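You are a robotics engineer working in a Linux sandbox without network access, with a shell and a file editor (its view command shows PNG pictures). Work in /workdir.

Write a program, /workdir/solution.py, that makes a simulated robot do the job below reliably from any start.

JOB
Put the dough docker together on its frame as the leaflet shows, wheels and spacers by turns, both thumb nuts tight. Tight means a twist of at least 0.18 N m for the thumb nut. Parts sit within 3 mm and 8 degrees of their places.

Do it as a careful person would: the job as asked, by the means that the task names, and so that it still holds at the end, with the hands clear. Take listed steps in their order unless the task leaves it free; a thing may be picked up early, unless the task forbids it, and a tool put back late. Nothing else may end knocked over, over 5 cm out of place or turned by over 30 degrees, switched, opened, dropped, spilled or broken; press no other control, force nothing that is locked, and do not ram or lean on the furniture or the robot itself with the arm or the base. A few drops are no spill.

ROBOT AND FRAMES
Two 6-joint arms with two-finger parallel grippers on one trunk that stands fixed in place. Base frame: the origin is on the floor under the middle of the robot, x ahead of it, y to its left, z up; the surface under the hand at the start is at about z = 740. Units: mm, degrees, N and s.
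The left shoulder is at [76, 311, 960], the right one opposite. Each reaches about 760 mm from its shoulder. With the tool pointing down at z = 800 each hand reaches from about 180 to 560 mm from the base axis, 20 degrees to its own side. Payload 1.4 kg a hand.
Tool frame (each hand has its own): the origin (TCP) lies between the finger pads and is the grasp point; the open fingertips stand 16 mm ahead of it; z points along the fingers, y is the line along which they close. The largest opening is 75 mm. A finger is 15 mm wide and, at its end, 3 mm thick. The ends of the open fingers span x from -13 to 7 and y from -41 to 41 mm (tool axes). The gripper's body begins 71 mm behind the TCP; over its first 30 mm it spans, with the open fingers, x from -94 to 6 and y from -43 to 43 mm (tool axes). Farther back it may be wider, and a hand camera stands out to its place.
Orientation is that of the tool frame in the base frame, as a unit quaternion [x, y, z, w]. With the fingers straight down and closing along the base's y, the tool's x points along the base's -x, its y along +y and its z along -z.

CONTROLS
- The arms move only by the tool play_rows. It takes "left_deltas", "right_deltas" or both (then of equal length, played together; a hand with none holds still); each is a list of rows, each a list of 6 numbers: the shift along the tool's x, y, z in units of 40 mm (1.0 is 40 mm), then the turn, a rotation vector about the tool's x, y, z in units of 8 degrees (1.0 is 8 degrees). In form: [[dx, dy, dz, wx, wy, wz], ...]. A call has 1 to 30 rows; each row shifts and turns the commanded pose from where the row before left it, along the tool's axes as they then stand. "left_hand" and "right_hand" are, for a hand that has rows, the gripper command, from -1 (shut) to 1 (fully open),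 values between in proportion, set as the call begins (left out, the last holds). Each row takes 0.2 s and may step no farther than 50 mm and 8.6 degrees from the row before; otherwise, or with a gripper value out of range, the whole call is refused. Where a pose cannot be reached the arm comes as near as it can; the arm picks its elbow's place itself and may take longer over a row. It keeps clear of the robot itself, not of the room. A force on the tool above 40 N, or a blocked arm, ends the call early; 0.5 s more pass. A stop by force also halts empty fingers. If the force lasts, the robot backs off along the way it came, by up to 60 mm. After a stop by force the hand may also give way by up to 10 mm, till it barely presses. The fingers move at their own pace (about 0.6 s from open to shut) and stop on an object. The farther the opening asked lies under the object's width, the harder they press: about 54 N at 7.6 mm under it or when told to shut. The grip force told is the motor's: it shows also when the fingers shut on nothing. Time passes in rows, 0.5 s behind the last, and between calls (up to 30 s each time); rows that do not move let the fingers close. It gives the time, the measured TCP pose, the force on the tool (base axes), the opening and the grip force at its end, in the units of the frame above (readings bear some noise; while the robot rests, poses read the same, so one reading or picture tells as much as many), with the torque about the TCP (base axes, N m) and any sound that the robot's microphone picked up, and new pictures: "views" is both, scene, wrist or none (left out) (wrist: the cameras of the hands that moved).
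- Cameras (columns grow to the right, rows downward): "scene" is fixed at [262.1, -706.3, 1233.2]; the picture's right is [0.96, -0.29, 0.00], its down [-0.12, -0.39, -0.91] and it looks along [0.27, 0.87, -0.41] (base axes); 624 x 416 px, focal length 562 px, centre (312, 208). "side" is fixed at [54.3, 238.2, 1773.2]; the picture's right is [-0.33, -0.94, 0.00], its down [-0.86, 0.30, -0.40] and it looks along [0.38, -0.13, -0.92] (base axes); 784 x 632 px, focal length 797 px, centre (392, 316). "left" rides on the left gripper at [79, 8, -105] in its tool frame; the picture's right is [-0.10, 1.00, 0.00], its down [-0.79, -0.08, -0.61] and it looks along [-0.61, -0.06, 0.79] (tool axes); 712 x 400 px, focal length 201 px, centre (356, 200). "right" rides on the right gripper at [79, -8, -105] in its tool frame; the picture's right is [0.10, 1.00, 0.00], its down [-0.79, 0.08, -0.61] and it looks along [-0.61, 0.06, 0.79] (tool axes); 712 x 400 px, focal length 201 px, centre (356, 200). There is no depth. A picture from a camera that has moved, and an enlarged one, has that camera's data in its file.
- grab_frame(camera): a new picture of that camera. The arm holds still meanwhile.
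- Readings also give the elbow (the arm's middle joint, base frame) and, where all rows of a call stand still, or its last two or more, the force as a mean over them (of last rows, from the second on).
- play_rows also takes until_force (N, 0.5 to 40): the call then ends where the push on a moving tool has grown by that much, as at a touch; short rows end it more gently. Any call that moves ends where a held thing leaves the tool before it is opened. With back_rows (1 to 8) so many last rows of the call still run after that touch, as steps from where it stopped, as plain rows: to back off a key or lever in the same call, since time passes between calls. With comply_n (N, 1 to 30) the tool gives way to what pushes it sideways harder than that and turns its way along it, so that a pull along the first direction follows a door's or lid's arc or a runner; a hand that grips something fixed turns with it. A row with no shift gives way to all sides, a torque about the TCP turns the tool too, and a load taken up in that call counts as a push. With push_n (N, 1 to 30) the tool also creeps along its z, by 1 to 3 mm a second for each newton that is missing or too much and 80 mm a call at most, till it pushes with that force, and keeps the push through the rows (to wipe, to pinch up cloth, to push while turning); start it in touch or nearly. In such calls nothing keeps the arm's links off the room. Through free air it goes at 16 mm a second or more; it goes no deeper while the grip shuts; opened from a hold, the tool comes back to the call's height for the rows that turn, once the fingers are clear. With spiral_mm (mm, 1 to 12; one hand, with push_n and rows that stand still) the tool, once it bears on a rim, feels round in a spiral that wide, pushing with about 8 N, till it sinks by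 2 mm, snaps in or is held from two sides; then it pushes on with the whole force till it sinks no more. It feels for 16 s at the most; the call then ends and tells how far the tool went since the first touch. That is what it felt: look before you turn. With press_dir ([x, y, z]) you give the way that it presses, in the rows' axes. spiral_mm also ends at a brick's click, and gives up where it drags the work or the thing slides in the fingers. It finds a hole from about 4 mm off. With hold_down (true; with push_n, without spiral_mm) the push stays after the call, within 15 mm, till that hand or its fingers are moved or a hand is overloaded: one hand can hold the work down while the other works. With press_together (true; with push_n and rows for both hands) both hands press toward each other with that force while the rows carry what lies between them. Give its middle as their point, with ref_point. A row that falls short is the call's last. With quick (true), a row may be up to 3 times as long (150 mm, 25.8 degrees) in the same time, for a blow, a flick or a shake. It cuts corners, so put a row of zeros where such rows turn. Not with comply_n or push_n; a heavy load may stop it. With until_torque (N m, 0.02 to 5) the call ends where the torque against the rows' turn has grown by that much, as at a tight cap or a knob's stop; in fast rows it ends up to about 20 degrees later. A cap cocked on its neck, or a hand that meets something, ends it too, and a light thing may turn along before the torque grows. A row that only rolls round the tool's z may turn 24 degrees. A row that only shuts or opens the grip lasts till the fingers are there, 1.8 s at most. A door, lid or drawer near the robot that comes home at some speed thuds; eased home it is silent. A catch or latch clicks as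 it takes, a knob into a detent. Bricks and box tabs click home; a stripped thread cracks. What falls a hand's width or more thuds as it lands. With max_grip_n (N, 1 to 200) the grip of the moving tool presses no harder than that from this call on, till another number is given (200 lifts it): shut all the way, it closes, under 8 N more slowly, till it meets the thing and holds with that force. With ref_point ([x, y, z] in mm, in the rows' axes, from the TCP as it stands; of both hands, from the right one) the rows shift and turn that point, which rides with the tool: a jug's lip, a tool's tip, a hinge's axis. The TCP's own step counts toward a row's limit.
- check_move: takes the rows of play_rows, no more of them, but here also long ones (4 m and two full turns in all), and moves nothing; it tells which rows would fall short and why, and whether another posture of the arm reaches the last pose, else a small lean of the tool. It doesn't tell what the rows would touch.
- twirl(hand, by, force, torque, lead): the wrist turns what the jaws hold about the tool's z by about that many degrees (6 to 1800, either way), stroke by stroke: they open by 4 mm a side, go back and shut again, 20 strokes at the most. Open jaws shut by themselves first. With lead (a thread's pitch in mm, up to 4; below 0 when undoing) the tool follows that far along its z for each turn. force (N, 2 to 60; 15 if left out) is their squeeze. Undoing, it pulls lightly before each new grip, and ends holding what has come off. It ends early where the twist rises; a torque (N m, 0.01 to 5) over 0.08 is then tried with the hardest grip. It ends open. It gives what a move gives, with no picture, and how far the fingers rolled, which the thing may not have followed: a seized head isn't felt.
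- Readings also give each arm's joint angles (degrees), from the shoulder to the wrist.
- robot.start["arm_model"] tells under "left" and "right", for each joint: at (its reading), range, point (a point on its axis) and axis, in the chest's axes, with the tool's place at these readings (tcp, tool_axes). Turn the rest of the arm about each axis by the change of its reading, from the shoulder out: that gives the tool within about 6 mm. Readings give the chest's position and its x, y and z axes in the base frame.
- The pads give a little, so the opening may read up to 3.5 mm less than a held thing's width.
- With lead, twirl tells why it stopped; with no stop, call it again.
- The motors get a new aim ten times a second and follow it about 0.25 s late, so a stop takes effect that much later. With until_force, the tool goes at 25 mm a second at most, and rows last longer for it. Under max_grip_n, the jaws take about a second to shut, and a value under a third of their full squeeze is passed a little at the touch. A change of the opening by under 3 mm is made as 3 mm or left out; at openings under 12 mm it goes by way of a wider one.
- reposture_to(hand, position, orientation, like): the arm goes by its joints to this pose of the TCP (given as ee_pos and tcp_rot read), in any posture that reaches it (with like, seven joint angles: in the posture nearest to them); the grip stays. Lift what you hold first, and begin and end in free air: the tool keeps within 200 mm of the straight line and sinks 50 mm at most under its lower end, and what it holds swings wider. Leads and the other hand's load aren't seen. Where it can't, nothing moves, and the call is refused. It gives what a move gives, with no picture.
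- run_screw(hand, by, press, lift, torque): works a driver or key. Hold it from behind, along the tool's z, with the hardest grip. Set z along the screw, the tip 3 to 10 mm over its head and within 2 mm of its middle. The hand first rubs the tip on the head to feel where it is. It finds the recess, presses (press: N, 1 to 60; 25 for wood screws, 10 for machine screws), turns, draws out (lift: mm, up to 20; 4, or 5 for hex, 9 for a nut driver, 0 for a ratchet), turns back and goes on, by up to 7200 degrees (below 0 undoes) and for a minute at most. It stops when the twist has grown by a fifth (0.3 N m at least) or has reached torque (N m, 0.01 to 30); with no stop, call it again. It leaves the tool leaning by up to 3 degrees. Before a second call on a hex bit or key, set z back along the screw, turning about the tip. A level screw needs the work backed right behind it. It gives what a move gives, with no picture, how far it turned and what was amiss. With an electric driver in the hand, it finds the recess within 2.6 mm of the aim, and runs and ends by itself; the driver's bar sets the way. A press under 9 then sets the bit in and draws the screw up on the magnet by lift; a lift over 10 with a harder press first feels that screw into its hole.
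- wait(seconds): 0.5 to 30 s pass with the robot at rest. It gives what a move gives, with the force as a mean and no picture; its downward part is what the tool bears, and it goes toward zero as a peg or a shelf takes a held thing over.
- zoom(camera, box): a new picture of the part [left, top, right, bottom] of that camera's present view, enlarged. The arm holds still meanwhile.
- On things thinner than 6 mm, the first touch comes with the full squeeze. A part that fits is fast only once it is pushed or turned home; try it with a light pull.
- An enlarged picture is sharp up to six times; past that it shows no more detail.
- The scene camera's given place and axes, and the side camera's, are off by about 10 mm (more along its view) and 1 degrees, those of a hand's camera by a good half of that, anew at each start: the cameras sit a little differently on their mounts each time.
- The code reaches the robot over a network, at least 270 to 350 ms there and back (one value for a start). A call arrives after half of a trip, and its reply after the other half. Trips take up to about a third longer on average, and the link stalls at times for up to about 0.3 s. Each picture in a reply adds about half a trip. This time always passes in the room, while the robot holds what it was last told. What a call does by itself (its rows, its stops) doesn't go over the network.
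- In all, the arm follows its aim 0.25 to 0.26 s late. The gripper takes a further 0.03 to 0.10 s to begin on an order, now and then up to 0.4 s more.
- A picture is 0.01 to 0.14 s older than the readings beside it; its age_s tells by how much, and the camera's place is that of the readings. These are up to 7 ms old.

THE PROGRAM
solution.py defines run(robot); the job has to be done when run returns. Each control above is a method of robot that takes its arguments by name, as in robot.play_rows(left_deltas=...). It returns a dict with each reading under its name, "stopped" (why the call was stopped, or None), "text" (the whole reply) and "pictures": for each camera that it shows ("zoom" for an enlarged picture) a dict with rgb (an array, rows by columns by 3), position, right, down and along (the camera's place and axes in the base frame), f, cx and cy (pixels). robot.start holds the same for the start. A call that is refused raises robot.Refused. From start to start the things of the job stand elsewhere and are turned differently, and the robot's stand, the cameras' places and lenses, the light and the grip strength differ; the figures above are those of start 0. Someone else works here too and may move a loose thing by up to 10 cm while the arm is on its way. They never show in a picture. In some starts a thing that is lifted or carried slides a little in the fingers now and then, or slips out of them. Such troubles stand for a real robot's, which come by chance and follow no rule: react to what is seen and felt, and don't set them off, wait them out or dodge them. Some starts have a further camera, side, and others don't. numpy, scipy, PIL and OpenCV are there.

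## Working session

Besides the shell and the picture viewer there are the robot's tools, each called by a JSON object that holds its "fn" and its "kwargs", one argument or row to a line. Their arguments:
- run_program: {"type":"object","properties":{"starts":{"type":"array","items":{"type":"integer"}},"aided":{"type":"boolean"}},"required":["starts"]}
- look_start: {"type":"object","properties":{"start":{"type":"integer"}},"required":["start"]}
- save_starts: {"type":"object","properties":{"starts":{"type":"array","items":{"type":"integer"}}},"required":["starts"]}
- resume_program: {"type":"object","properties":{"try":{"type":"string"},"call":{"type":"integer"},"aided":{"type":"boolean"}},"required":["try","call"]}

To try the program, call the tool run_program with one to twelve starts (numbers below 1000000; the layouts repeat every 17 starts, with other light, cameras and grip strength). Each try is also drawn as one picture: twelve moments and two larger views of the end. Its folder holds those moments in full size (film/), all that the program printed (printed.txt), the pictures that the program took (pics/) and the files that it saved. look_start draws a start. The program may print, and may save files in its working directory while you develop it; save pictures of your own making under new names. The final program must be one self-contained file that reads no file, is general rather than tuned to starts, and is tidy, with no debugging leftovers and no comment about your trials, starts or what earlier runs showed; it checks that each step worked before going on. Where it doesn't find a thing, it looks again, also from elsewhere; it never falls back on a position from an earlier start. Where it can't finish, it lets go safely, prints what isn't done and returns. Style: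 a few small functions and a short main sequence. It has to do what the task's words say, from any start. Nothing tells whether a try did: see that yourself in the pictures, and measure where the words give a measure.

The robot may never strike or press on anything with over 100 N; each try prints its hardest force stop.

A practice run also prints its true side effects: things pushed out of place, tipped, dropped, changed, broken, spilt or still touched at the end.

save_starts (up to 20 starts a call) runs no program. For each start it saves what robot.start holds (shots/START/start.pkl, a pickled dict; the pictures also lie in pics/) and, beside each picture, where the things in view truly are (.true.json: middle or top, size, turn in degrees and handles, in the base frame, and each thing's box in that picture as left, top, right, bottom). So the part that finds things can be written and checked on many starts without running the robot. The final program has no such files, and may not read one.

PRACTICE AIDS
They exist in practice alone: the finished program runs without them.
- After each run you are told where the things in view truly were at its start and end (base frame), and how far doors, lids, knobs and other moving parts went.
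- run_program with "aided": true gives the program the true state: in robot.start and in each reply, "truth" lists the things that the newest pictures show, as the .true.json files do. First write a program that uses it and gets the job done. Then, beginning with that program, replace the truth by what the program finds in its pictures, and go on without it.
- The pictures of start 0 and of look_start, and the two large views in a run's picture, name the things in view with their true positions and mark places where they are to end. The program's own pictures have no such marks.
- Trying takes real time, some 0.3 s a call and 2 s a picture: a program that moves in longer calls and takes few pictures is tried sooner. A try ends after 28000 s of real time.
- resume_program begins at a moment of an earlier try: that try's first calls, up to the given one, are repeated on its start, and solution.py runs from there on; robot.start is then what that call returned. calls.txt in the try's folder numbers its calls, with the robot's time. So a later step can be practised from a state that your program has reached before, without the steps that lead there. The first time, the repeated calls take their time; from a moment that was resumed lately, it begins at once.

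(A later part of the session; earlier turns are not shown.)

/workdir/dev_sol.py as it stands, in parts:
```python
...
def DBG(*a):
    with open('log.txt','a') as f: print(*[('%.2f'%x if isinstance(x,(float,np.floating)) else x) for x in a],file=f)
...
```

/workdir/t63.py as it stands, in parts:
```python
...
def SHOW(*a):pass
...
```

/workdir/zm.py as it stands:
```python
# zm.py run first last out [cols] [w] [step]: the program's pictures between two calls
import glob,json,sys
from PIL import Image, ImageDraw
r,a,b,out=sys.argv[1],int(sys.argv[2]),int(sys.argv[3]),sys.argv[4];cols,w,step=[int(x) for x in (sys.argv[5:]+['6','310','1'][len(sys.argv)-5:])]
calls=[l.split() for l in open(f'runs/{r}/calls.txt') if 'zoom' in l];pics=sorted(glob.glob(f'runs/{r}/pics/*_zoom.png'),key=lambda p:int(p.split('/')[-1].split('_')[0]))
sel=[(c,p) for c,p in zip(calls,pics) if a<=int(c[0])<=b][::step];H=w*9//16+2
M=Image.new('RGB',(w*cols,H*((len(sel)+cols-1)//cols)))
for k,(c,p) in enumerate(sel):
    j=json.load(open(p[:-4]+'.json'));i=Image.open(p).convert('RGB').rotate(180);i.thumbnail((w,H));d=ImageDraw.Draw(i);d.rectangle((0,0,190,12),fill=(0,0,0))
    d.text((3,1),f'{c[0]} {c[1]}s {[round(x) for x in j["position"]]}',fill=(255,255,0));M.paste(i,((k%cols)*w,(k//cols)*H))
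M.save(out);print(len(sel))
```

View /tmp/a.png

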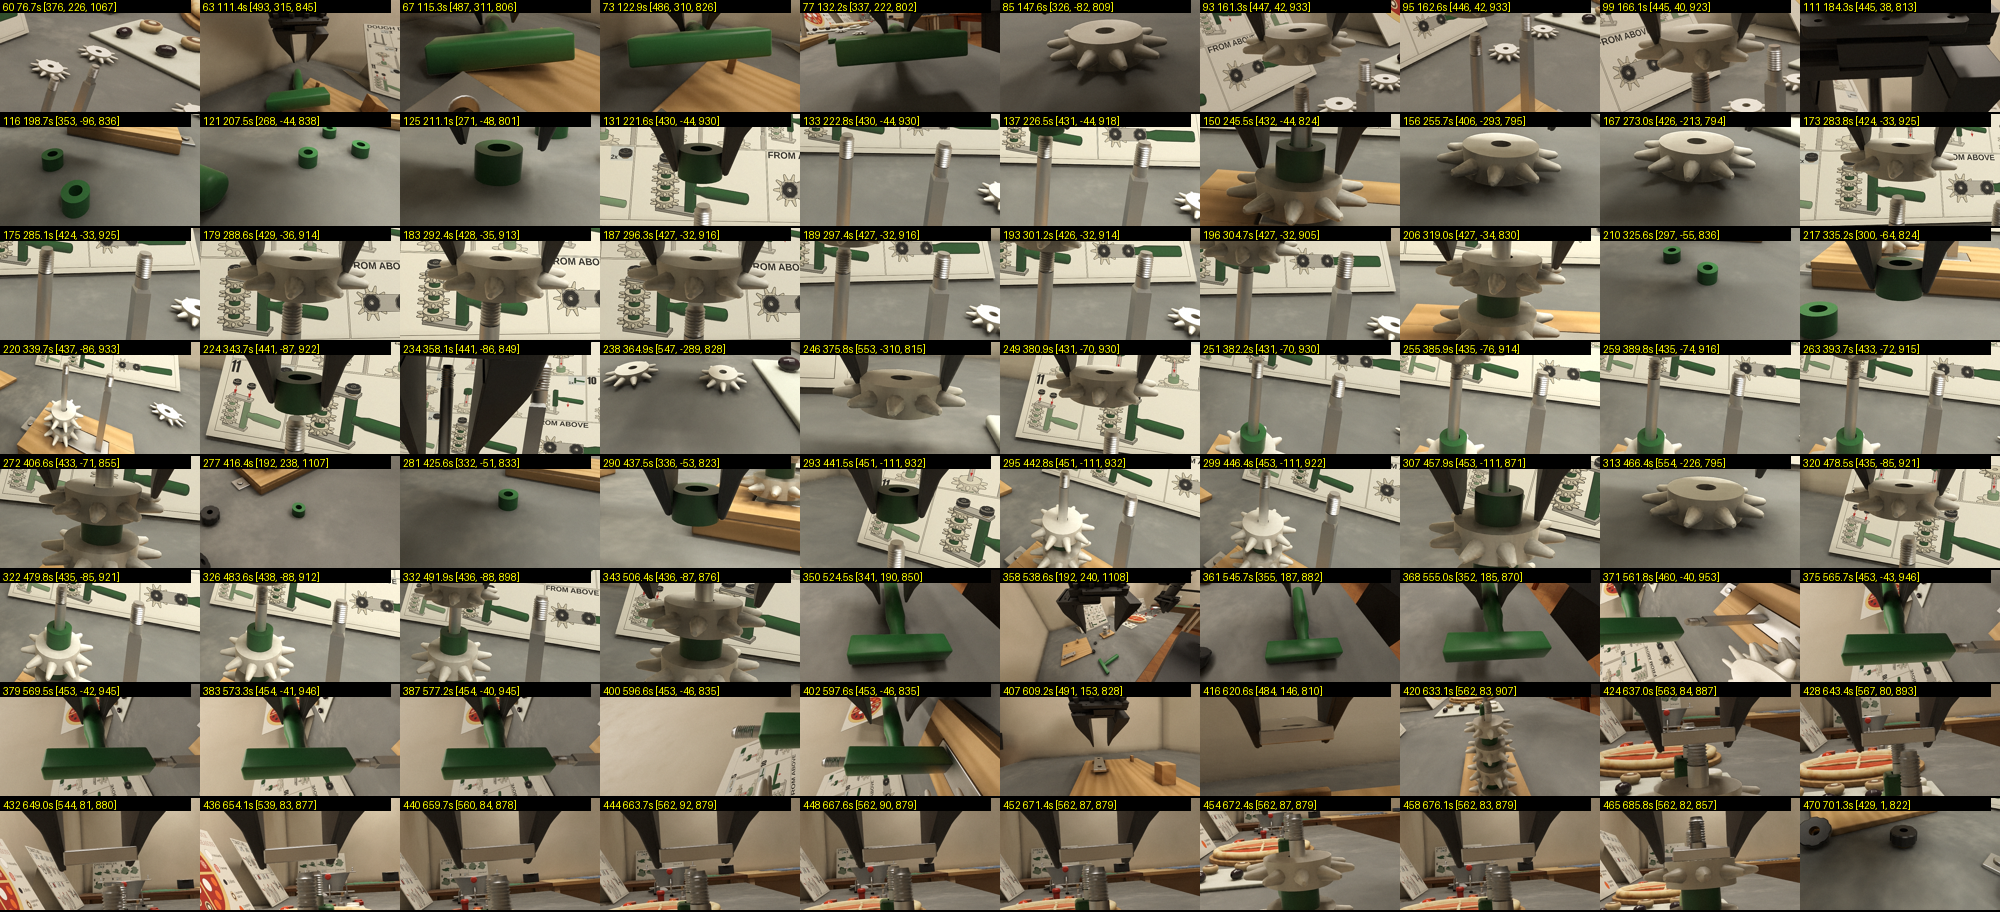

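{"fn": "run_program", "kwargs": {
  "starts": [103,115,117,118,119,120,121,122,123,124,125,128]
}}

```text
start 103: the program ran to its end; ended at 1618 s after 933 calls; force stops 0; side effects: none; picture: runs/049_start103/film.png
truly, at the start (base frame, mm): spiked wheel middle [381.0, -155.0, 746.0], turned 104.0 degrees; spacer ring middle [433.0, -5.0, 746.0], turned 70.0 degrees; spiked wheel middle [629.0, -4.0, 746.0], turned 73.0 degrees; spacer ring middle [304.0, -47.0, 746.0], turned 149.0 degrees; spiked wheel middle [477.0, -257.0, 746.0], turned 18.0 degrees; spacer ring middle [624.0, 259.0, 746.0], turned 94.0 degrees; spiked wheel middle [563.0, -255.0, 746.0], turned 71.0 degrees; docker handle middle [526.0, 334.0, 763.0], turned -111.0 degrees; side plate middle [391.0, 314.0, 761.0], turned -102.0 degrees; thumb nut middle [320.0, 237.0, 752.0], turned -128.0 degrees; thumb nut middle [434.0, 254.0, 757.0], turned 144.0 degrees; parts board middle [430.0, 255.0, 762.0], turned -102.0 degrees; dough docker frame middle [507.0, -60.0, 810.0], turned -90.0 degrees; mozzarella slice middle [460.0, -398.0, 754.0], turned -30.0 degrees; black olive middle [526.0, -398.0, 757.0], turned 7.0 degrees; mozzarella slice middle [457.0, -462.0, 754.0], turned 30.0 degrees
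truly, at the end (base frame, mm): spiked wheel middle [508.0, -35.0, 792.0], turned 67.0 degrees; spacer ring middle [508.0, -35.0, 780.0], turned 31.0 degrees; spiked wheel middle [508.0, -34.0, 840.0], turned 71.0 degrees; spacer ring middle [508.0, -34.0, 804.0], turned 61.0 degrees; spiked wheel middle [508.0, -34.0, 816.0], turned 47.0 degrees; spacer ring middle [508.0, -34.0, 828.0], turned 27.0 degrees; spiked wheel middle [507.0, -35.0, 768.0], turned 61.0 degrees; docker handle middle [506.0, -141.0, 804.0], turned -91.0 degrees; side plate middle [507.0, -60.0, 851.0], turned 88.0 degrees; thumb nut middle [508.0, -34.0, 860.0], turned 160.0 degrees; thumb nut middle [507.0, -86.0, 861.0], turned 145.0 degrees; mozzarella slice middle [460.0, -398.0, 754.0], turned -30.0 degrees; parts board middle [430.0, 255.0, 762.0], turned -102.0 degrees; mozzarella slice middle [457.0, -462.0, 754.0], turned 30.0 degrees; black olive middle [526.0, -398.0, 757.0], turned 7.0 degrees; mushroom cap middle [523.0, -462.0, 756.0], turned 67.0 degrees

start 115: the program ran to its end; ended at 1502 s after 970 calls; force stops 0; side effects: none; picture: runs/049_start115/film.png
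truly, at the start (base frame, mm): spiked wheel middle [402.0, -178.0, 746.0], turned -32.0 degrees; spacer ring middle [523.0, 383.0, 746.0], turned -99.0 degrees; spiked wheel middle [605.0, -85.0, 746.0], turned -175.0 degrees; spacer ring middle [435.0, -28.0, 746.0], turned 176.0 degrees; spiked wheel middle [531.0, -294.0, 746.0], turned 91.0 degrees; spacer ring middle [634.0, 28.0, 746.0], turned -44.0 degrees; spiked wheel middle [568.0, -199.0, 746.0], turned 14.0 degrees; docker handle middle [647.0, 93.0, 755.0], turned 57.0 degrees; side plate middle [479.0, 274.0, 761.0], turned -89.0 degrees; thumb nut middle [413.0, 67.0, 747.0], turned -131.0 degrees; thumb nut middle [535.0, 146.0, 757.0], turned -92.0 degrees; mozzarella slice middle [457.0, -462.0, 754.0], turned 30.0 degrees; mozzarella slice middle [460.0, -398.0, 754.0], turned -30.0 degrees; dough docker frame middle [507.0, -60.0, 810.0], turned -90.0 degrees; parts board middle [530.0, 226.0, 762.0], turned -89.0 degrees; mushroom cap middle [523.0, -462.0, 756.0], turned 67.0 degrees
truly, at the end (base frame, mm): spiked wheel middle [508.0, -34.0, 816.0], turned 0.0 degrees; spacer ring middle [508.0, -34.0, 804.0], turned -180.0 degrees; spiked wheel middle [508.0, -34.0, 840.0], turned 162.0 degrees; spacer ring middle [508.0, -34.0, 780.0], turned 180.0 degrees; spiked wheel middle [508.0, -33.0, 768.0], turned 98.0 degrees; spacer ring middle [508.0, -34.0, 828.0], turned -46.0 degrees; spiked wheel middle [508.0, -34.0, 792.0], turned -12.0 degrees; docker handle middle [506.0, -140.0, 804.0], turned -91.0 degrees; side plate middle [507.0, -58.0, 851.0], turned -92.0 degrees; thumb nut middle [507.0, -85.0, 861.0], turned -37.0 degrees; thumb nut middle [508.0, -33.0, 860.0], turned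 -3.0 degrees; mozzarella slice middle [460.0, -398.0, 754.0], turned -30.0 degrees; mozzarella slice middle [457.0, -462.0, 754.0], turned 30.0 degrees; black olive middle [526.0, -398.0, 757.0], turned 7.0 degrees; mushroom cap middle [523.0, -462.0, 756.0], turned 67.0 degrees; parts board middle [530.0, 226.0, 762.0], turned -89.0 degrees

start 117: the program ran to its end; ended at 1578 s after 957 calls; force stops 0; side effects: none; picture: runs/049_start117/film.png
truly, at the start (base frame, mm): spiked wheel middle [450.0, -183.0, 746.0], turned 123.0 degrees; spacer ring middle [636.0, -74.0, 746.0], turned -141.0 degrees; spiked wheel middle [636.0, -181.0, 746.0], turned -110.0 degrees; spacer ring middle [522.0, 72.0, 746.0], turned -177.0 degrees; spiked wheel middle [456.0, -270.0, 746.0], turned 107.0 degrees; spacer ring middle [555.0, -200.0, 746.0], turned -178.0 degrees; spiked wheel middle [580.0, -264.0, 746.0], turned 3.0 degrees; docker handle middle [634.0, -46.0, 760.0], turned -85.0 degrees; side plate middle [364.0, 307.0, 761.0], turned -93.0 degrees; thumb nut middle [441.0, 115.0, 747.0], turned -179.0 degrees; thumb nut middle [389.0, 71.0, 747.0], turned -52.0 degrees; dough docker frame middle [507.0, -60.0, 810.0], turned -90.0 degrees; parts board middle [411.0, 254.0, 762.0], turned -93.0 degrees; mozzarella slice middle [460.0, -398.0, 754.0], turned -30.0 degrees; black olive middle [526.0, -398.0, 757.0], turned 7.0 degrees; mozzarella slice middle [457.0, -462.0, 754.0], turned 30.0 degrees
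truly, at the end (base frame, mm): spiked wheel middle [508.0, -34.0, 792.0], turned 134.0 degrees; spacer ring middle [507.0, -34.0, 828.0], turned -142.0 degrees; spiked wheel middle [508.0, -34.0, 840.0], turned -91.0 degrees; spacer ring middle [508.0, -34.0, 804.0], turned 176.0 degrees; spiked wheel middle [508.0, -34.0, 816.0], turned 156.0 degrees; spacer ring middle [507.0, -34.0, 780.0], turned -165.0 degrees; spiked wheel middle [507.0, -34.0, 768.0], turned -13.0 degrees; docker handle middle [505.0, -140.0, 804.0], turned -91.0 degrees; side plate middle [507.0, -59.0, 851.0], turned 88.0 degrees; thumb nut middle [508.0, -34.0, 860.0], turned -139.0 degrees; thumb nut middle [507.0, -86.0, 861.0], turned 54.0 degrees; parts board middle [411.0, 254.0, 762.0], turned -93.0 degrees; mozzarella slice middle [460.0, -398.0, 754.0], turned -30.0 degrees; mozzarella slice middle [457.0, -462.0, 754.0], turned 30.0 degrees; black olive middle [526.0, -398.0, 757.0], turned 7.0 degrees; mushroom cap middle [523.0, -462.0, 756.0], turned 67.0 degrees

start 118: the program ran to its end; ended at 1481 s after 858 calls; force stops 0; side effects: none; picture: runs/049_start118/film.png
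truly, at the start (base frame, mm): spiked wheel middle [385.0, -140.0, 746.0], turned 175.0 degrees; spacer ring middle [586.0, -9.0, 746.0], turned -153.0 degrees; spiked wheel middle [624.0, -135.0, 746.0], turned -34.0 degrees; spacer ring middle [590.0, 180.0, 746.0], turned 129.0 degrees; spiked wheel middle [332.0, -243.0, 746.0], turned 19.0 degrees; spacer ring middle [608.0, 328.0, 746.0], turned -133.0 degrees; spiked wheel middle [528.0, -229.0, 746.0], turned 151.0 degrees; docker handle middle [602.0, 27.0, 751.0], turned 95.0 degrees; side plate middle [391.0, 230.0, 761.0], turned -88.0 degrees; thumb nut middle [362.0, -68.0, 747.0], turned -152.0 degrees; thumb nut middle [507.0, 39.0, 749.0], turned -176.0 degrees; dough docker frame middle [507.0, -60.0, 810.0], turned -90.0 degrees; parts board middle [443.0, 181.0, 762.0], turned -88.0 degrees; mozzarella slice middle [460.0, -398.0, 754.0], turned -30.0 degrees; black olive middle [526.0, -398.0, 757.0], turned 7.0 degrees; mozzarella slice middle [457.0, -462.0, 754.0], turned 30.0 degrees
truly, at the end (base frame, mm): spiked wheel middle [508.0, -35.0, 768.0], turned 173.0 degrees; spacer ring middle [508.0, -35.0, 828.0], turned -153.0 degrees; spiked wheel middle [508.0, -35.0, 840.0], turned -17.0 degrees; spacer ring middle [508.0, -35.0, 780.0], turned 107.0 degrees; spiked wheel middle [508.0, -35.0, 816.0], turned 78.0 degrees; spacer ring middle [508.0, -35.0, 804.0], turned -169.0 degrees; spiked wheel middle [508.0, -35.0, 792.0], turned 102.0 degrees; docker handle middle [505.0, -141.0, 804.0], turned -91.0 degrees; side plate middle [507.0, -60.0, 851.0], turned -92.0 degrees; thumb nut middle [506.0, -86.0, 861.0], turned -125.0 degrees; thumb nut middle [508.0, -34.0, 860.0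], turned -175.0 degrees; mozzarella slice middle [460.0, -398.0, 754.0], turned -30.0 degrees; mozzarella slice middle [457.0, -462.0, 754.0], turned 30.0 degrees; parts board middle [443.0, 181.0, 762.0], turned -88.0 degrees; black olive middle [526.0, -398.0, 757.0], turned 7.0 degrees; mushroom cap middle [523.0, -462.0, 756.0], turned 67.0 degrees

start 119: the program ran to its end; ended at 1696 s after 1046 calls; force stops 0; side effects: none; picture: runs/049_start119/film.png
truly, at the start (base frame, mm): spiked wheel middle [292.0, -45.0, 746.0], turned -132.0 degrees; spacer ring middle [390.0, 77.0, 746.0], turned 87.0 degrees; spiked wheel middle [594.0, -71.0, 746.0], turned 95.0 degrees; spacer ring middle [390.0, 405.0, 746.0], turned -1.0 degrees; spiked wheel middle [419.0, -145.0, 746.0], turned -114.0 degrees; spacer ring middle [580.0, 465.0, 746.0], turned -176.0 degrees; spiked wheel middle [590.0, -178.0, 746.0], turned 177.0 degrees; docker handle middle [624.0, 320.0, 761.0], turned 126.0 degrees; side plate middle [487.0, 370.0, 761.0], turned -90.0 degrees; thumb nut middle [340.0, 148.0, 747.0], turned -34.0 degrees; thumb nut middle [501.0, 156.0, 753.0], turned 176.0 degrees; mozzarella slice middle [460.0, -298.0, 754.0], turned -30.0 degrees; dough docker frame middle [507.0, 40.0, 810.0], turned -90.0 degrees; mozzarella slice middle [457.0, -362.0, 754.0], turned 30.0 degrees; black olive middle [526.0, -298.0, 757.0], turned 7.0 degrees; parts board middle [537.0, 320.0, 762.0], turned -90.0 degrees
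truly, at the end (base frame, mm): spiked wheel middle [507.0, 65.0, 768.0], turned -80.0 degrees; spacer ring middle [508.0, 65.0, 804.0], turned 133.0 degrees; spiked wheel middle [508.0, 66.0, 840.0], turned 123.0 degrees; spacer ring middle [508.0, 65.0, 828.0], turned 8.0 degrees; spiked wheel middle [507.0, 65.0, 792.0], turned -116.0 degrees; spacer ring middle [507.0, 65.0, 780.0], turned 146.0 degrees; spiked wheel middle [508.0, 65.0, 816.0], turned -172.0 degrees; docker handle middle [505.0, -40.0, 804.0], turned -91.0 degrees; side plate middle [507.0, 40.0, 851.0], turned 87.0 degrees; thumb nut middle [506.0, 14.0, 861.0], turned 123.0 degrees; thumb nut middle [508.0, 66.0, 860.0], turned 160.0 degrees; mozzarella slice middle [457.0, -362.0, 754.0], turned 30.0 degrees; mozzarella slice middle [460.0, -298.0, 754.0], turned -30.0 degrees; mushroom cap middle [523.0, -362.0, 756.0], turned 67.0 degrees; black olive middle [526.0, -298.0, 757.0], turned 7.0 degrees; parts board middle [541.0, 319.0, 762.0], turned -90.0 degrees

start 120: the program ran to its end; ended at 1572 s after 919 calls; force stops 0; side effects: none; picture: runs/049_start120/film.png
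truly, at the start (base frame, mm): spiked wheel middle [381.0, -155.0, 746.0], turned 104.0 degrees; spacer ring middle [433.0, -5.0, 746.0], turned 70.0 degrees; spiked wheel middle [629.0, -4.0, 746.0], turned 73.0 degrees; spacer ring middle [304.0, -47.0, 746.0], turned 149.0 degrees; spiked wheel middle [477.0, -257.0, 746.0], turned 18.0 degrees; spacer ring middle [624.0, 258.0, 746.0], turned 94.0 degrees; spiked wheel middle [563.0, -255.0, 746.0], turned 71.0 degrees; docker handle middle [526.0, 334.0, 763.0], turned -111.0 degrees; side plate middle [392.0, 314.0, 761.0], turned -102.0 degrees; thumb nut middle [320.0, 237.0, 752.0], turned -128.0 degrees; thumb nut middle [434.0, 254.0, 757.0], turned 144.0 degrees; dough docker frame middle [507.0, -60.0, 810.0], turned -90.0 degrees; parts board middle [430.0, 255.0, 762.0], turned -102.0 degrees; mozzarella slice middle [460.0, -398.0, 754.0], turned -30.0 degrees; black olive middle [526.0, -398.0, 757.0], turned 7.0 degrees; mozzarella slice middle [457.0, -462.0, 754.0], turned 30.0 degrees
truly, at the end (base frame, mm): spiked wheel middle [507.0, -35.0, 816.0], turned 101.0 degrees; spacer ring middle [507.0, -35.0, 780.0], turned 48.0 degrees; spiked wheel middle [507.0, -35.0, 840.0], turned 65.0 degrees; spacer ring middle [507.0, -35.0, 828.0], turned -7.0 degrees; spiked wheel middle [507.0, -35.0, 792.0], turned 29.0 degrees; spacer ring middle [507.0, -35.0, 804.0], turned 29.0 degrees; spiked wheel middle [507.0, -34.0, 768.0], turned 62.0 degrees; docker handle middle [506.0, -141.0, 804.0], turned -91.0 degrees; side plate middle [507.0, -60.0, 851.0], turned 89.0 degrees; thumb nut middle [508.0, -34.0, 860.0], turned -134.0 degrees; thumb nut middle [506.0, -86.0, 861.0], turned 133.0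 degrees; mozzarella slice middle [460.0, -398.0, 754.0], turned -30.0 degrees; parts board middle [430.0, 255.0, 762.0], turned -102.0 degrees; mozzarella slice middle [457.0, -462.0, 754.0], turned 30.0 degrees; black olive middle [526.0, -398.0, 757.0], turned 7.0 degrees; mushroom cap middle [523.0, -462.0, 756.0], turned 67.0 degrees
Trying again, because a spacer is no longer where it was.

start 121: the program ran to its end; ended at 1554 s after 978 calls; force stops 0; side effects: none; picture: runs/049_start121/film.png
truly, at the start (base frame, mm): spiked wheel middle [378.0, -121.0, 746.0], turned 34.0 degrees; spacer ring middle [513.0, -270.0, 746.0], turned -109.0 degrees; spiked wheel middle [636.0, -166.0, 746.0], turned 154.0 degrees; spacer ring middle [604.0, 17.0, 746.0], turned 113.0 degrees; spiked wheel middle [432.0, -299.0, 746.0], turned -140.0 degrees; spacer ring middle [400.0, -190.0, 746.0], turned -151.0 degrees; spiked wheel middle [597.0, -310.0, 746.0], turned -87.0 degrees; docker handle middle [382.0, 111.0, 751.0], turned 93.0 degrees; side plate middle [511.0, 289.0, 761.0], turned -95.0 degrees; thumb nut middle [348.0, 297.0, 747.0], turned -174.0 degrees; thumb nut middle [557.0, 213.0, 757.0], turned -159.0 degrees; dough docker frame middle [507.0, -60.0, 810.0], turned -90.0 degrees; mozzarella slice middle [457.0, -462.0, 754.0], turned 30.0 degrees; mozzarella slice middle [460.0, -398.0, 754.0], turned -30.0 degrees; parts board middle [556.0, 235.0, 762.0], turned -95.0 degrees; mushroom cap middle [523.0, -462.0, 756.0], turned 67.0 degrees
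truly, at the end (base frame, mm): spiked wheel middle [507.0, -34.0, 768.0], turned 30.0 degrees; spacer ring middle [508.0, -33.0, 780.0], turned -78.0 degrees; spiked wheel middle [508.0, -33.0, 840.0], turned 167.0 degrees; spacer ring middle [508.0, -33.0, 804.0], turned 111.0 degrees; spiked wheel middle [508.0, -33.0, 816.0], turned -105.0 degrees; spacer ring middle [508.0, -33.0, 828.0], turned 171.0 degrees; spiked wheel middle [508.0, -33.0, 792.0], turned -105.0 degrees; docker handle middle [505.0, -140.0, 804.0], turned -91.0 degrees; side plate middle [507.0, -59.0, 851.0], turned 88.0 degrees; thumb nut middle [508.0, -34.0, 860.0], turned 147.0 degrees; thumb nut middle [507.0, -86.0, 861.0], turned -74.0 degrees; mozzarella slice middle [460.0, -398.0, 754.0], turned -30.0 degrees; mozzarella slice middle [457.0, -462.0, 754.0], turned 30.0 degrees; black olive middle [526.0, -398.0, 757.0], turned 7.0 degrees; mushroom cap middle [523.0, -462.0, 756.0], turned 67.0 degrees; prep board middle [557.0, -430.0, 744.0], turned -90.0 degrees
Trying again, because a spacer is no longer where it was.

start 122: the program ran to its end; ended at 1470 s after 893 calls; force stops 0; side effects: none; picture: runs/049_start122/film.png
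truly, at the start (base frame, mm): spiked wheel middle [412.0, -171.0, 746.0], turned 179.0 degrees; spacer ring middle [419.0, 15.0, 746.0], turned 146.0 degrees; spiked wheel middle [535.0, -211.0, 746.0], turned 5.0 degrees; spacer ring middle [615.0, -183.0, 746.0], turned 146.0 degrees; spiked wheel middle [330.0, -166.0, 746.0], turned 169.0 degrees; spacer ring middle [638.0, -228.0, 746.0], turned -132.0 degrees; spiked wheel middle [596.0, -295.0, 746.0], turned -73.0 degrees; docker handle middle [638.0, 100.0, 751.0], turned 65.0 degrees; side plate middle [501.0, 283.0, 761.0], turned -99.0 degrees; thumb nut middle [365.0, 242.0, 747.0], turned -34.0 degrees; thumb nut middle [520.0, 204.0, 757.0], turned 159.0 degrees; dough docker frame middle [507.0, -60.0, 810.0], turned -90.0 degrees; mozzarella slice middle [460.0, -398.0, 754.0], turned -30.0 degrees; parts board middle [543.0, 226.0, 762.0], turned -99.0 degrees; black olive middle [526.0, -398.0, 757.0], turned 7.0 degrees; mozzarella slice middle [457.0, -462.0, 754.0], turned 30.0 degrees
truly, at the end (base frame, mm): spiked wheel middle [508.0, -34.0, 840.0], turned 129.0 degrees; spacer ring middle [508.0, -34.0, 780.0], turned 131.0 degrees; spiked wheel middle [508.0, -34.0, 792.0], turned -43.0 degrees; spacer ring middle [508.0, -34.0, 804.0], turned 151.0 degrees; spiked wheel middle [508.0, -35.0, 768.0], turned 172.0 degrees; spacer ring middle [508.0, -34.0, 828.0], turned -99.0 degrees; spiked wheel middle [508.0, -34.0, 816.0], turned -65.0 degrees; docker handle middle [505.0, -140.0, 804.0], turned -91.0 degrees; side plate middle [507.0, -59.0, 851.0], turned 88.0 degrees; thumb nut middle [508.0, -34.0, 860.0], turned -50.0 degrees; thumb nut middle [506.0, -86.0, 861.0],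 turned -91.0 degrees; mozzarella slice middle [460.0, -398.0, 754.0], turned -30.0 degrees; mozzarella slice middle [457.0, -462.0, 754.0], turned 30.0 degrees; black olive middle [526.0, -398.0, 757.0], turned 7.0 degrees; mushroom cap middle [523.0, -462.0, 756.0], turned 67.0 degrees; parts board middle [543.0, 226.0, 762.0], turned -99.0 degrees
Trying again, because the fingers missed the spacer.

start 123: the program ran to its end; ended at 1714 s after 1069 calls; force stops 0; side effects: none; picture: runs/049_start123/film.png
truly, at the start (base frame, mm): spiked wheel middle [428.0, -165.0, 746.0], turned -108.0 degrees; spacer ring middle [391.0, -4.0, 746.0], turned 166.0 degrees; spiked wheel middle [684.0, -203.0, 746.0], turned -2.0 degrees; spacer ring middle [477.0, -61.0, 746.0], turned -40.0 degrees; spiked wheel middle [536.0, -289.0, 746.0], turned 178.0 degrees; spacer ring middle [427.0, -53.0, 746.0], turned 103.0 degrees; spiked wheel middle [686.0, -309.0, 746.0], turned 177.0 degrees; docker handle middle [610.0, 356.0, 758.0], turned 26.0 degrees; side plate middle [512.0, 302.0, 761.0], turned -97.0 degrees; thumb nut middle [450.0, 151.0, 753.0], turned 44.0 degrees; thumb nut middle [518.0, 99.0, 747.0], turned -107.0 degrees; dough docker frame middle [557.0, -60.0, 810.0], turned -90.0 degrees; parts board middle [555.0, 246.0, 762.0], turned -97.0 degrees; mozzarella slice middle [510.0, -398.0, 754.0], turned -30.0 degrees
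truly, at the end (base frame, mm): spiked wheel middle [558.0, -34.0, 768.0], turned -107.0 degrees; spacer ring middle [558.0, -34.0, 828.0], turned 105.0 degrees; spiked wheel middle [558.0, -34.0, 840.0], turned 19.0 degrees; spacer ring middle [558.0, -34.0, 780.0], turned -29.0 degrees; spiked wheel middle [558.0, -34.0, 792.0], turned 172.0 degrees; spacer ring middle [558.0, -34.0, 804.0], turned 120.0 degrees; spiked wheel middle [558.0, -34.0, 816.0], turned 156.0 degrees; docker handle middle [555.0, -140.0, 804.0], turned -91.0 degrees; side plate middle [557.0, -59.0, 851.0], turned 88.0 degrees; thumb nut middle [558.0, -33.0, 860.0], turned -145.0 degrees; thumb nut middle [556.0, -85.0, 861.0], turned -38.0 degrees; mozzarella slice middle [510.0, -398.0, 754.0], turned -30.0 degrees; mozzarella slice middle [507.0, -462.0, 754.0], turned 30.0 degrees; parts board middle [555.0, 246.0, 762.0], turned -97.0 degrees; black olive middle [576.0, -398.0, 757.0], turned 7.0 degrees; mushroom cap middle [573.0, -462.0, 756.0], turned 67.0 degrees
Trying again, because the left arm cannot bring the side plate over its stud.
Trying again, because the left arm cannot bring the side plate over its stud.

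start 124: the program ran to its end; ended at 1536 s after 965 calls; force stops 0; side effects: none; picture: runs/049_start124/film.png
truly, at the start (base frame, mm): spiked wheel middle [361.0, -49.0, 746.0], turned 100.0 degrees; spacer ring middle [506.0, -227.0, 746.0], turned -54.0 degrees; spiked wheel middle [573.0, -205.0, 746.0], turned 100.0 degrees; spacer ring middle [357.0, 136.0, 746.0], turned -63.0 degrees; spiked wheel middle [321.0, -226.0, 746.0], turned 145.0 degrees; spacer ring middle [657.0, -149.0, 746.0], turned 22.0 degrees; spiked wheel middle [659.0, -295.0, 746.0], turned 96.0 degrees; docker handle middle [463.0, 178.0, 761.0], turned 140.0 degrees; side plate middle [508.0, 317.0, 761.0], turned -99.0 degrees; thumb nut middle [599.0, 27.0, 747.0], turned -73.0 degrees; thumb nut middle [541.0, 87.0, 747.0], turned -148.0 degrees; dough docker frame middle [507.0, -60.0, 810.0], turned -90.0 degrees; mozzarella slice middle [460.0, -398.0, 754.0], turned -30.0 degrees; black olive middle [526.0, -398.0, 757.0], turned 7.0 degrees; mozzarella slice middle [457.0, -462.0, 754.0], turned 30.0 degrees; parts board middle [550.0, 260.0, 762.0], turned -99.0 degrees
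truly, at the end (base frame, mm): spiked wheel middle [508.0, -33.0, 768.0], turned 65.0 degrees; spacer ring middle [507.0, -33.0, 804.0], turned -82.0 degrees; spiked wheel middle [507.0, -34.0, 792.0], turned 75.0 degrees; spacer ring middle [507.0, -34.0, 780.0], turned -130.0 degrees; spiked wheel middle [507.0, -34.0, 840.0], turned 89.0 degrees; spacer ring middle [507.0, -34.0, 828.0], turned 34.0 degrees; spiked wheel middle [507.0, -33.0, 816.0], turned 83.0 degrees; docker handle middle [506.0, -140.0, 804.0], turned -91.0 degrees; side plate middle [507.0, -58.0, 851.0], turned 88.0 degrees; thumb nut middle [507.0, -33.0, 860.0], turned -22.0 degrees; thumb nut middle [507.0, -85.0, 861.0], turned -83.0 degrees; mozzarella slice middle [460.0, -398.0, 754.0], turned -30.0 degrees; mozzarella slice middle [457.0, -462.0, 754.0], turned 30.0 degrees; black olive middle [526.0, -398.0, 757.0], turned 7.0 degrees; mushroom cap middle [523.0, -462.0, 756.0], turned 67.0 degrees; parts board middle [550.0, 260.0, 762.0], turned -99.0 degrees

start 125: the program ran to its end; ended at 1423 s after 876 calls; force stops 0; side effects: none; picture: runs/049_start125/film.png
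truly, at the start (base frame, mm): spiked wheel middle [404.0, -139.0, 746.0], turned 17.0 degrees; spacer ring middle [569.0, -7.0, 746.0], turned -107.0 degrees; spiked wheel middle [636.0, -130.0, 746.0], turned -119.0 degrees; spacer ring middle [679.0, -55.0, 746.0], turned 174.0 degrees; spiked wheel middle [323.0, -268.0, 746.0], turned -116.0 degrees; spacer ring middle [416.0, -68.0, 746.0], turned -25.0 degrees; spiked wheel middle [522.0, -273.0, 746.0], turned 124.0 degrees; docker handle middle [510.0, 246.0, 761.0], turned 64.0 degrees; side plate middle [464.0, 263.0, 761.0], turned -90.0 degrees; thumb nut middle [432.0, 68.0, 747.0], turned 65.0 degrees; thumb nut middle [492.0, 168.0, 757.0], turned -96.0 degrees; mozzarella slice middle [460.0, -398.0, 754.0], turned -30.0 degrees; dough docker frame middle [507.0, -60.0, 810.0], turned -90.0 degrees; black olive middle [526.0, -398.0, 757.0], turned 7.0 degrees; mozzarella slice middle [457.0, -462.0, 754.0], turned 30.0 degrees; parts board middle [513.0, 213.0, 762.0], turned -90.0 degrees
truly, at the end (base frame, mm): spiked wheel middle [508.0, -35.0, 768.0], turned 29.0 degrees; spacer ring middle [508.0, -35.0, 804.0], turned -53.0 degrees; spiked wheel middle [508.0, -35.0, 840.0], turned -125.0 degrees; spacer ring middle [508.0, -35.0, 828.0], turned 163.0 degrees; spiked wheel middle [508.0, -35.0, 816.0], turned -65.0 degrees; spacer ring middle [508.0, -35.0, 780.0], turned -103.0 degrees; spiked wheel middle [508.0, -35.0, 792.0], turned 137.0 degrees; docker handle middle [506.0, -141.0, 804.0], turned -91.0 degrees; side plate middle [507.0, -60.0, 851.0], turned -92.0 degrees; thumb nut middle [506.0, -86.0, 861.0], turned 154.0 degrees; thumb nut middle [508.0, -34.0, 860.0],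 turned -17.0 degrees; mozzarella slice middle [460.0, -398.0, 754.0], turned -30.0 degrees; mozzarella slice middle [457.0, -462.0, 754.0], turned 30.0 degrees; black olive middle [526.0, -398.0, 757.0], turned 7.0 degrees; parts board middle [513.0, 213.0, 762.0], turned -90.0 degrees; mushroom cap middle [523.0, -462.0, 756.0], turned 67.0 degrees
Trying again, because a thumb nut is no longer where it was.

start 128: the program ran to its end; ended at 1662 s after 909 calls; force stops 0; side effects: none; picture: runs/049_start128/film.png
truly, at the start (base frame, mm): spiked wheel middle [414.0, -96.0, 746.0], turned 27.0 degrees; spacer ring middle [765.0, 206.0, 746.0], turned -82.0 degrees; spiked wheel middle [536.0, -155.0, 746.0], turned 96.0 degrees; spacer ring middle [685.0, 110.0, 746.0], turned -82.0 degrees; spiked wheel middle [340.0, -190.0, 746.0], turned 133.0 degrees; spacer ring middle [589.0, 441.0, 746.0], turned 177.0 degrees; spiked wheel middle [551.0, -237.0, 746.0], turned -62.0 degrees; docker handle middle [689.0, 9.0, 751.0], turned 92.0 degrees; side plate middle [524.0, 307.0, 761.0], turned -87.0 degrees; thumb nut middle [475.0, 204.0, 753.0], turned -128.0 degrees; thumb nut middle [568.0, 223.0, 757.0], turned -113.0 degrees; dough docker frame middle [557.0, -10.0, 810.0], turned -90.0 degrees; mozzarella slice middle [510.0, -348.0, 754.0], turned -30.0 degrees; black olive middle [576.0, -348.0, 757.0], turned 7.0 degrees; mozzarella slice middle [507.0, -412.0, 754.0], turned 30.0 degrees
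truly, at the end (base frame, mm): spiked wheel middle [557.0, 15.0, 768.0], turned 25.0 degrees; spacer ring middle [558.0, 15.0, 828.0], turned -88.0 degrees; spiked wheel middle [558.0, 15.0, 816.0], turned 116.0 degrees; spacer ring middle [558.0, 15.0, 804.0], turned -100.0 degrees; spiked wheel middle [557.0, 15.0, 792.0], turned 137.0 degrees; spacer ring middle [557.0, 15.0, 780.0], turned 147.0 degrees; spiked wheel middle [558.0, 15.0, 840.0], turned -56.0 degrees; docker handle middle [555.0, -90.0, 804.0], turned -91.0 degrees; side plate middle [557.0, -10.0, 851.0], turned -91.0 degrees; thumb nut middle [558.0, 16.0, 860.0], turned -2.0 degrees; thumb nut middle [556.0, -36.0, 861.0], turned -100.0 degrees; mozzarella slice middle [510.0, -348.0, 754.0], turned -30.0 degrees; mozzarella slice middle [507.0, -412.0, 754.0], turned 30.0 degrees; black olive middle [576.0, -348.0, 757.0], turned 7.0 degrees; mushroom cap middle [573.0, -412.0, 756.0], turned 67.0 degrees; parts board middle [577.0, 260.0, 762.0], turned -87.0 degrees
Trying again, because the wheel is not where it should be.
Trying again, because the thumb nut does not sit on its stud.
Trying again, because the thumb nut does not sit on its stud.
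```

```bash
cd /workdir; cmp solution.py runs/049_start128/solution.py && echo "final = tried"; grep -c "DBG\|SHOW\|open(\|pickle\|truth" solution.py; timeout 100 python3 zm.py 049_start128 95 690 /tmp/a.png 12 166 2; timeout 60 python3 zm.py 049_start120 100 380 /tmp/b.png 10 200 2
```

```text
final = tried
0
109
54
```

View /tmp/a.png

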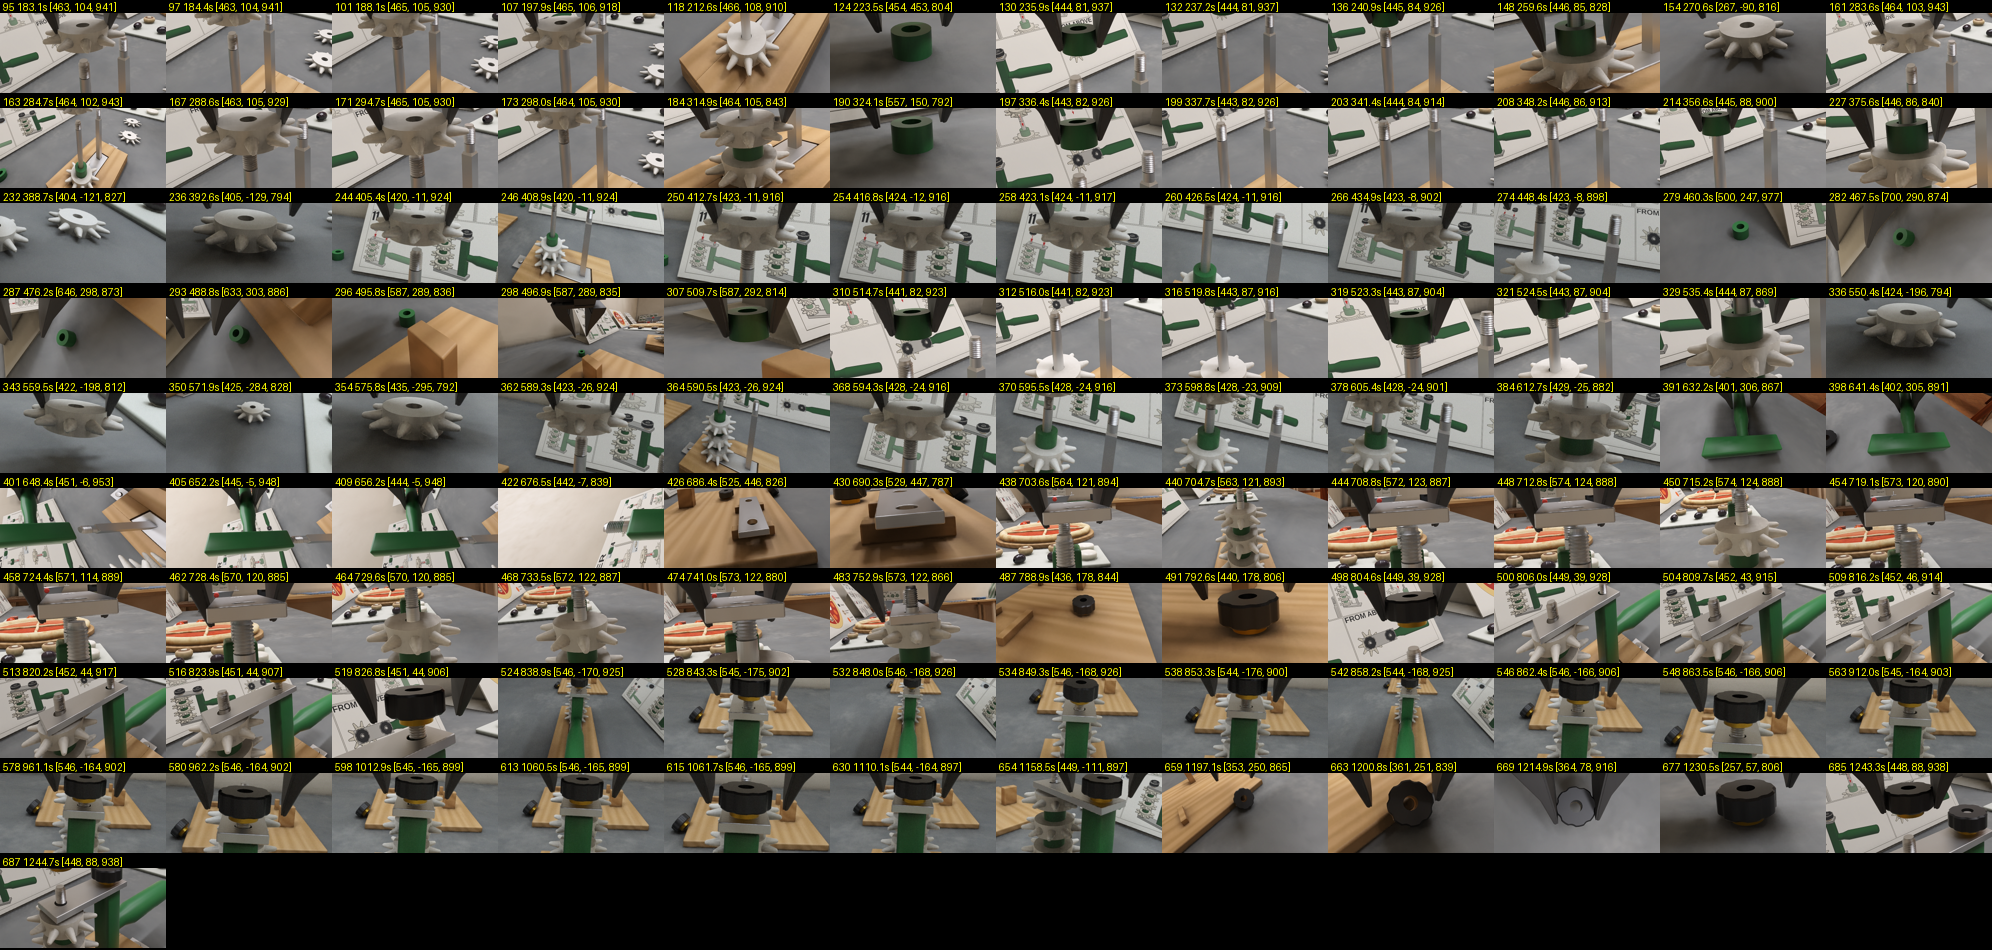

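View /tmp/b.png

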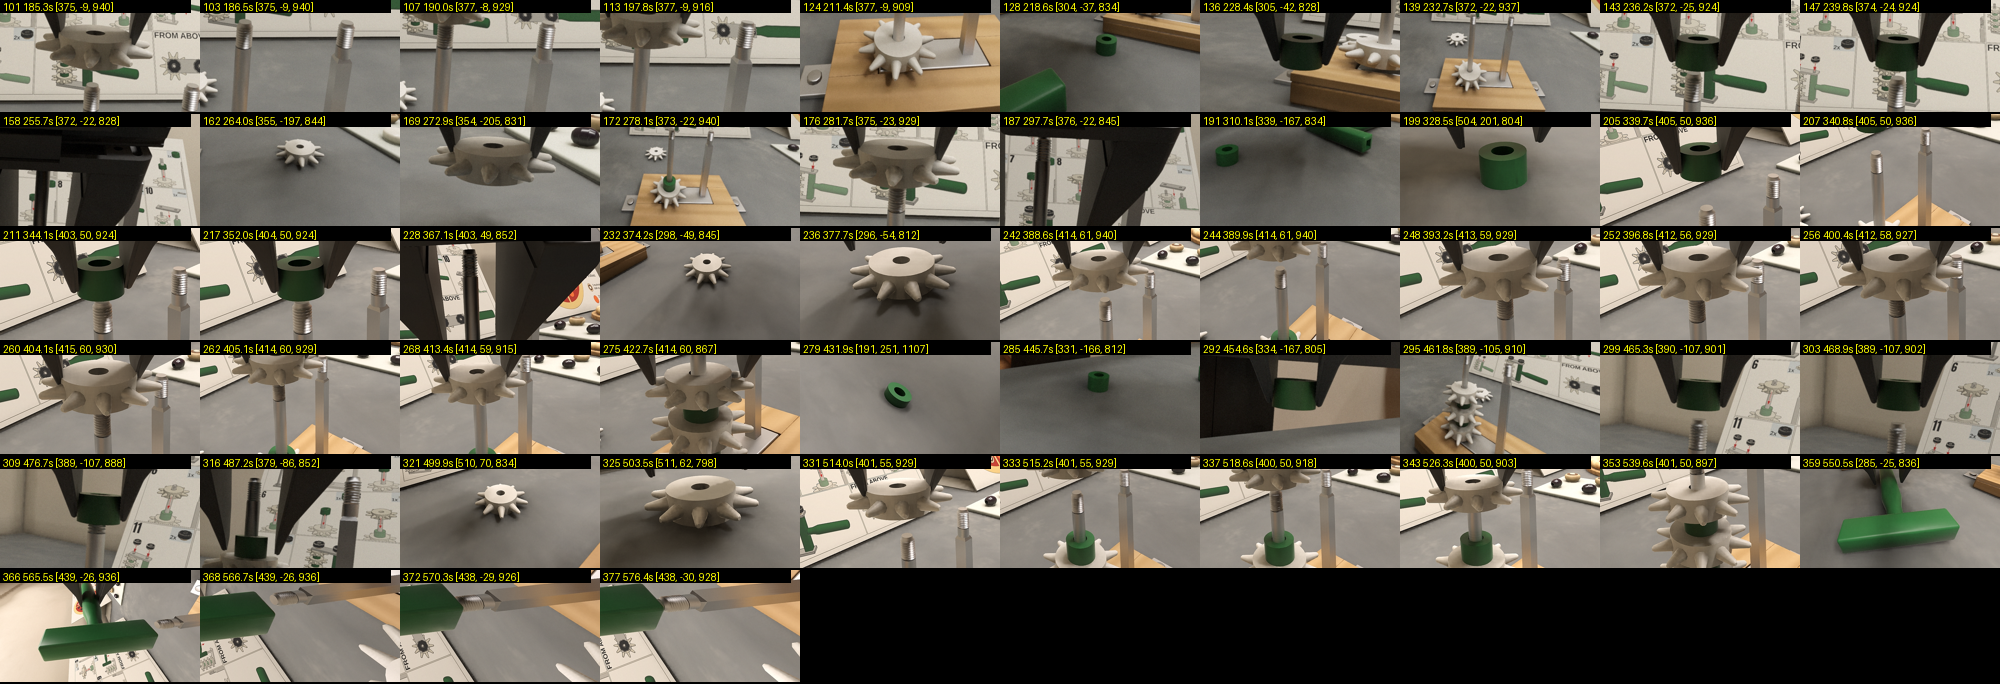

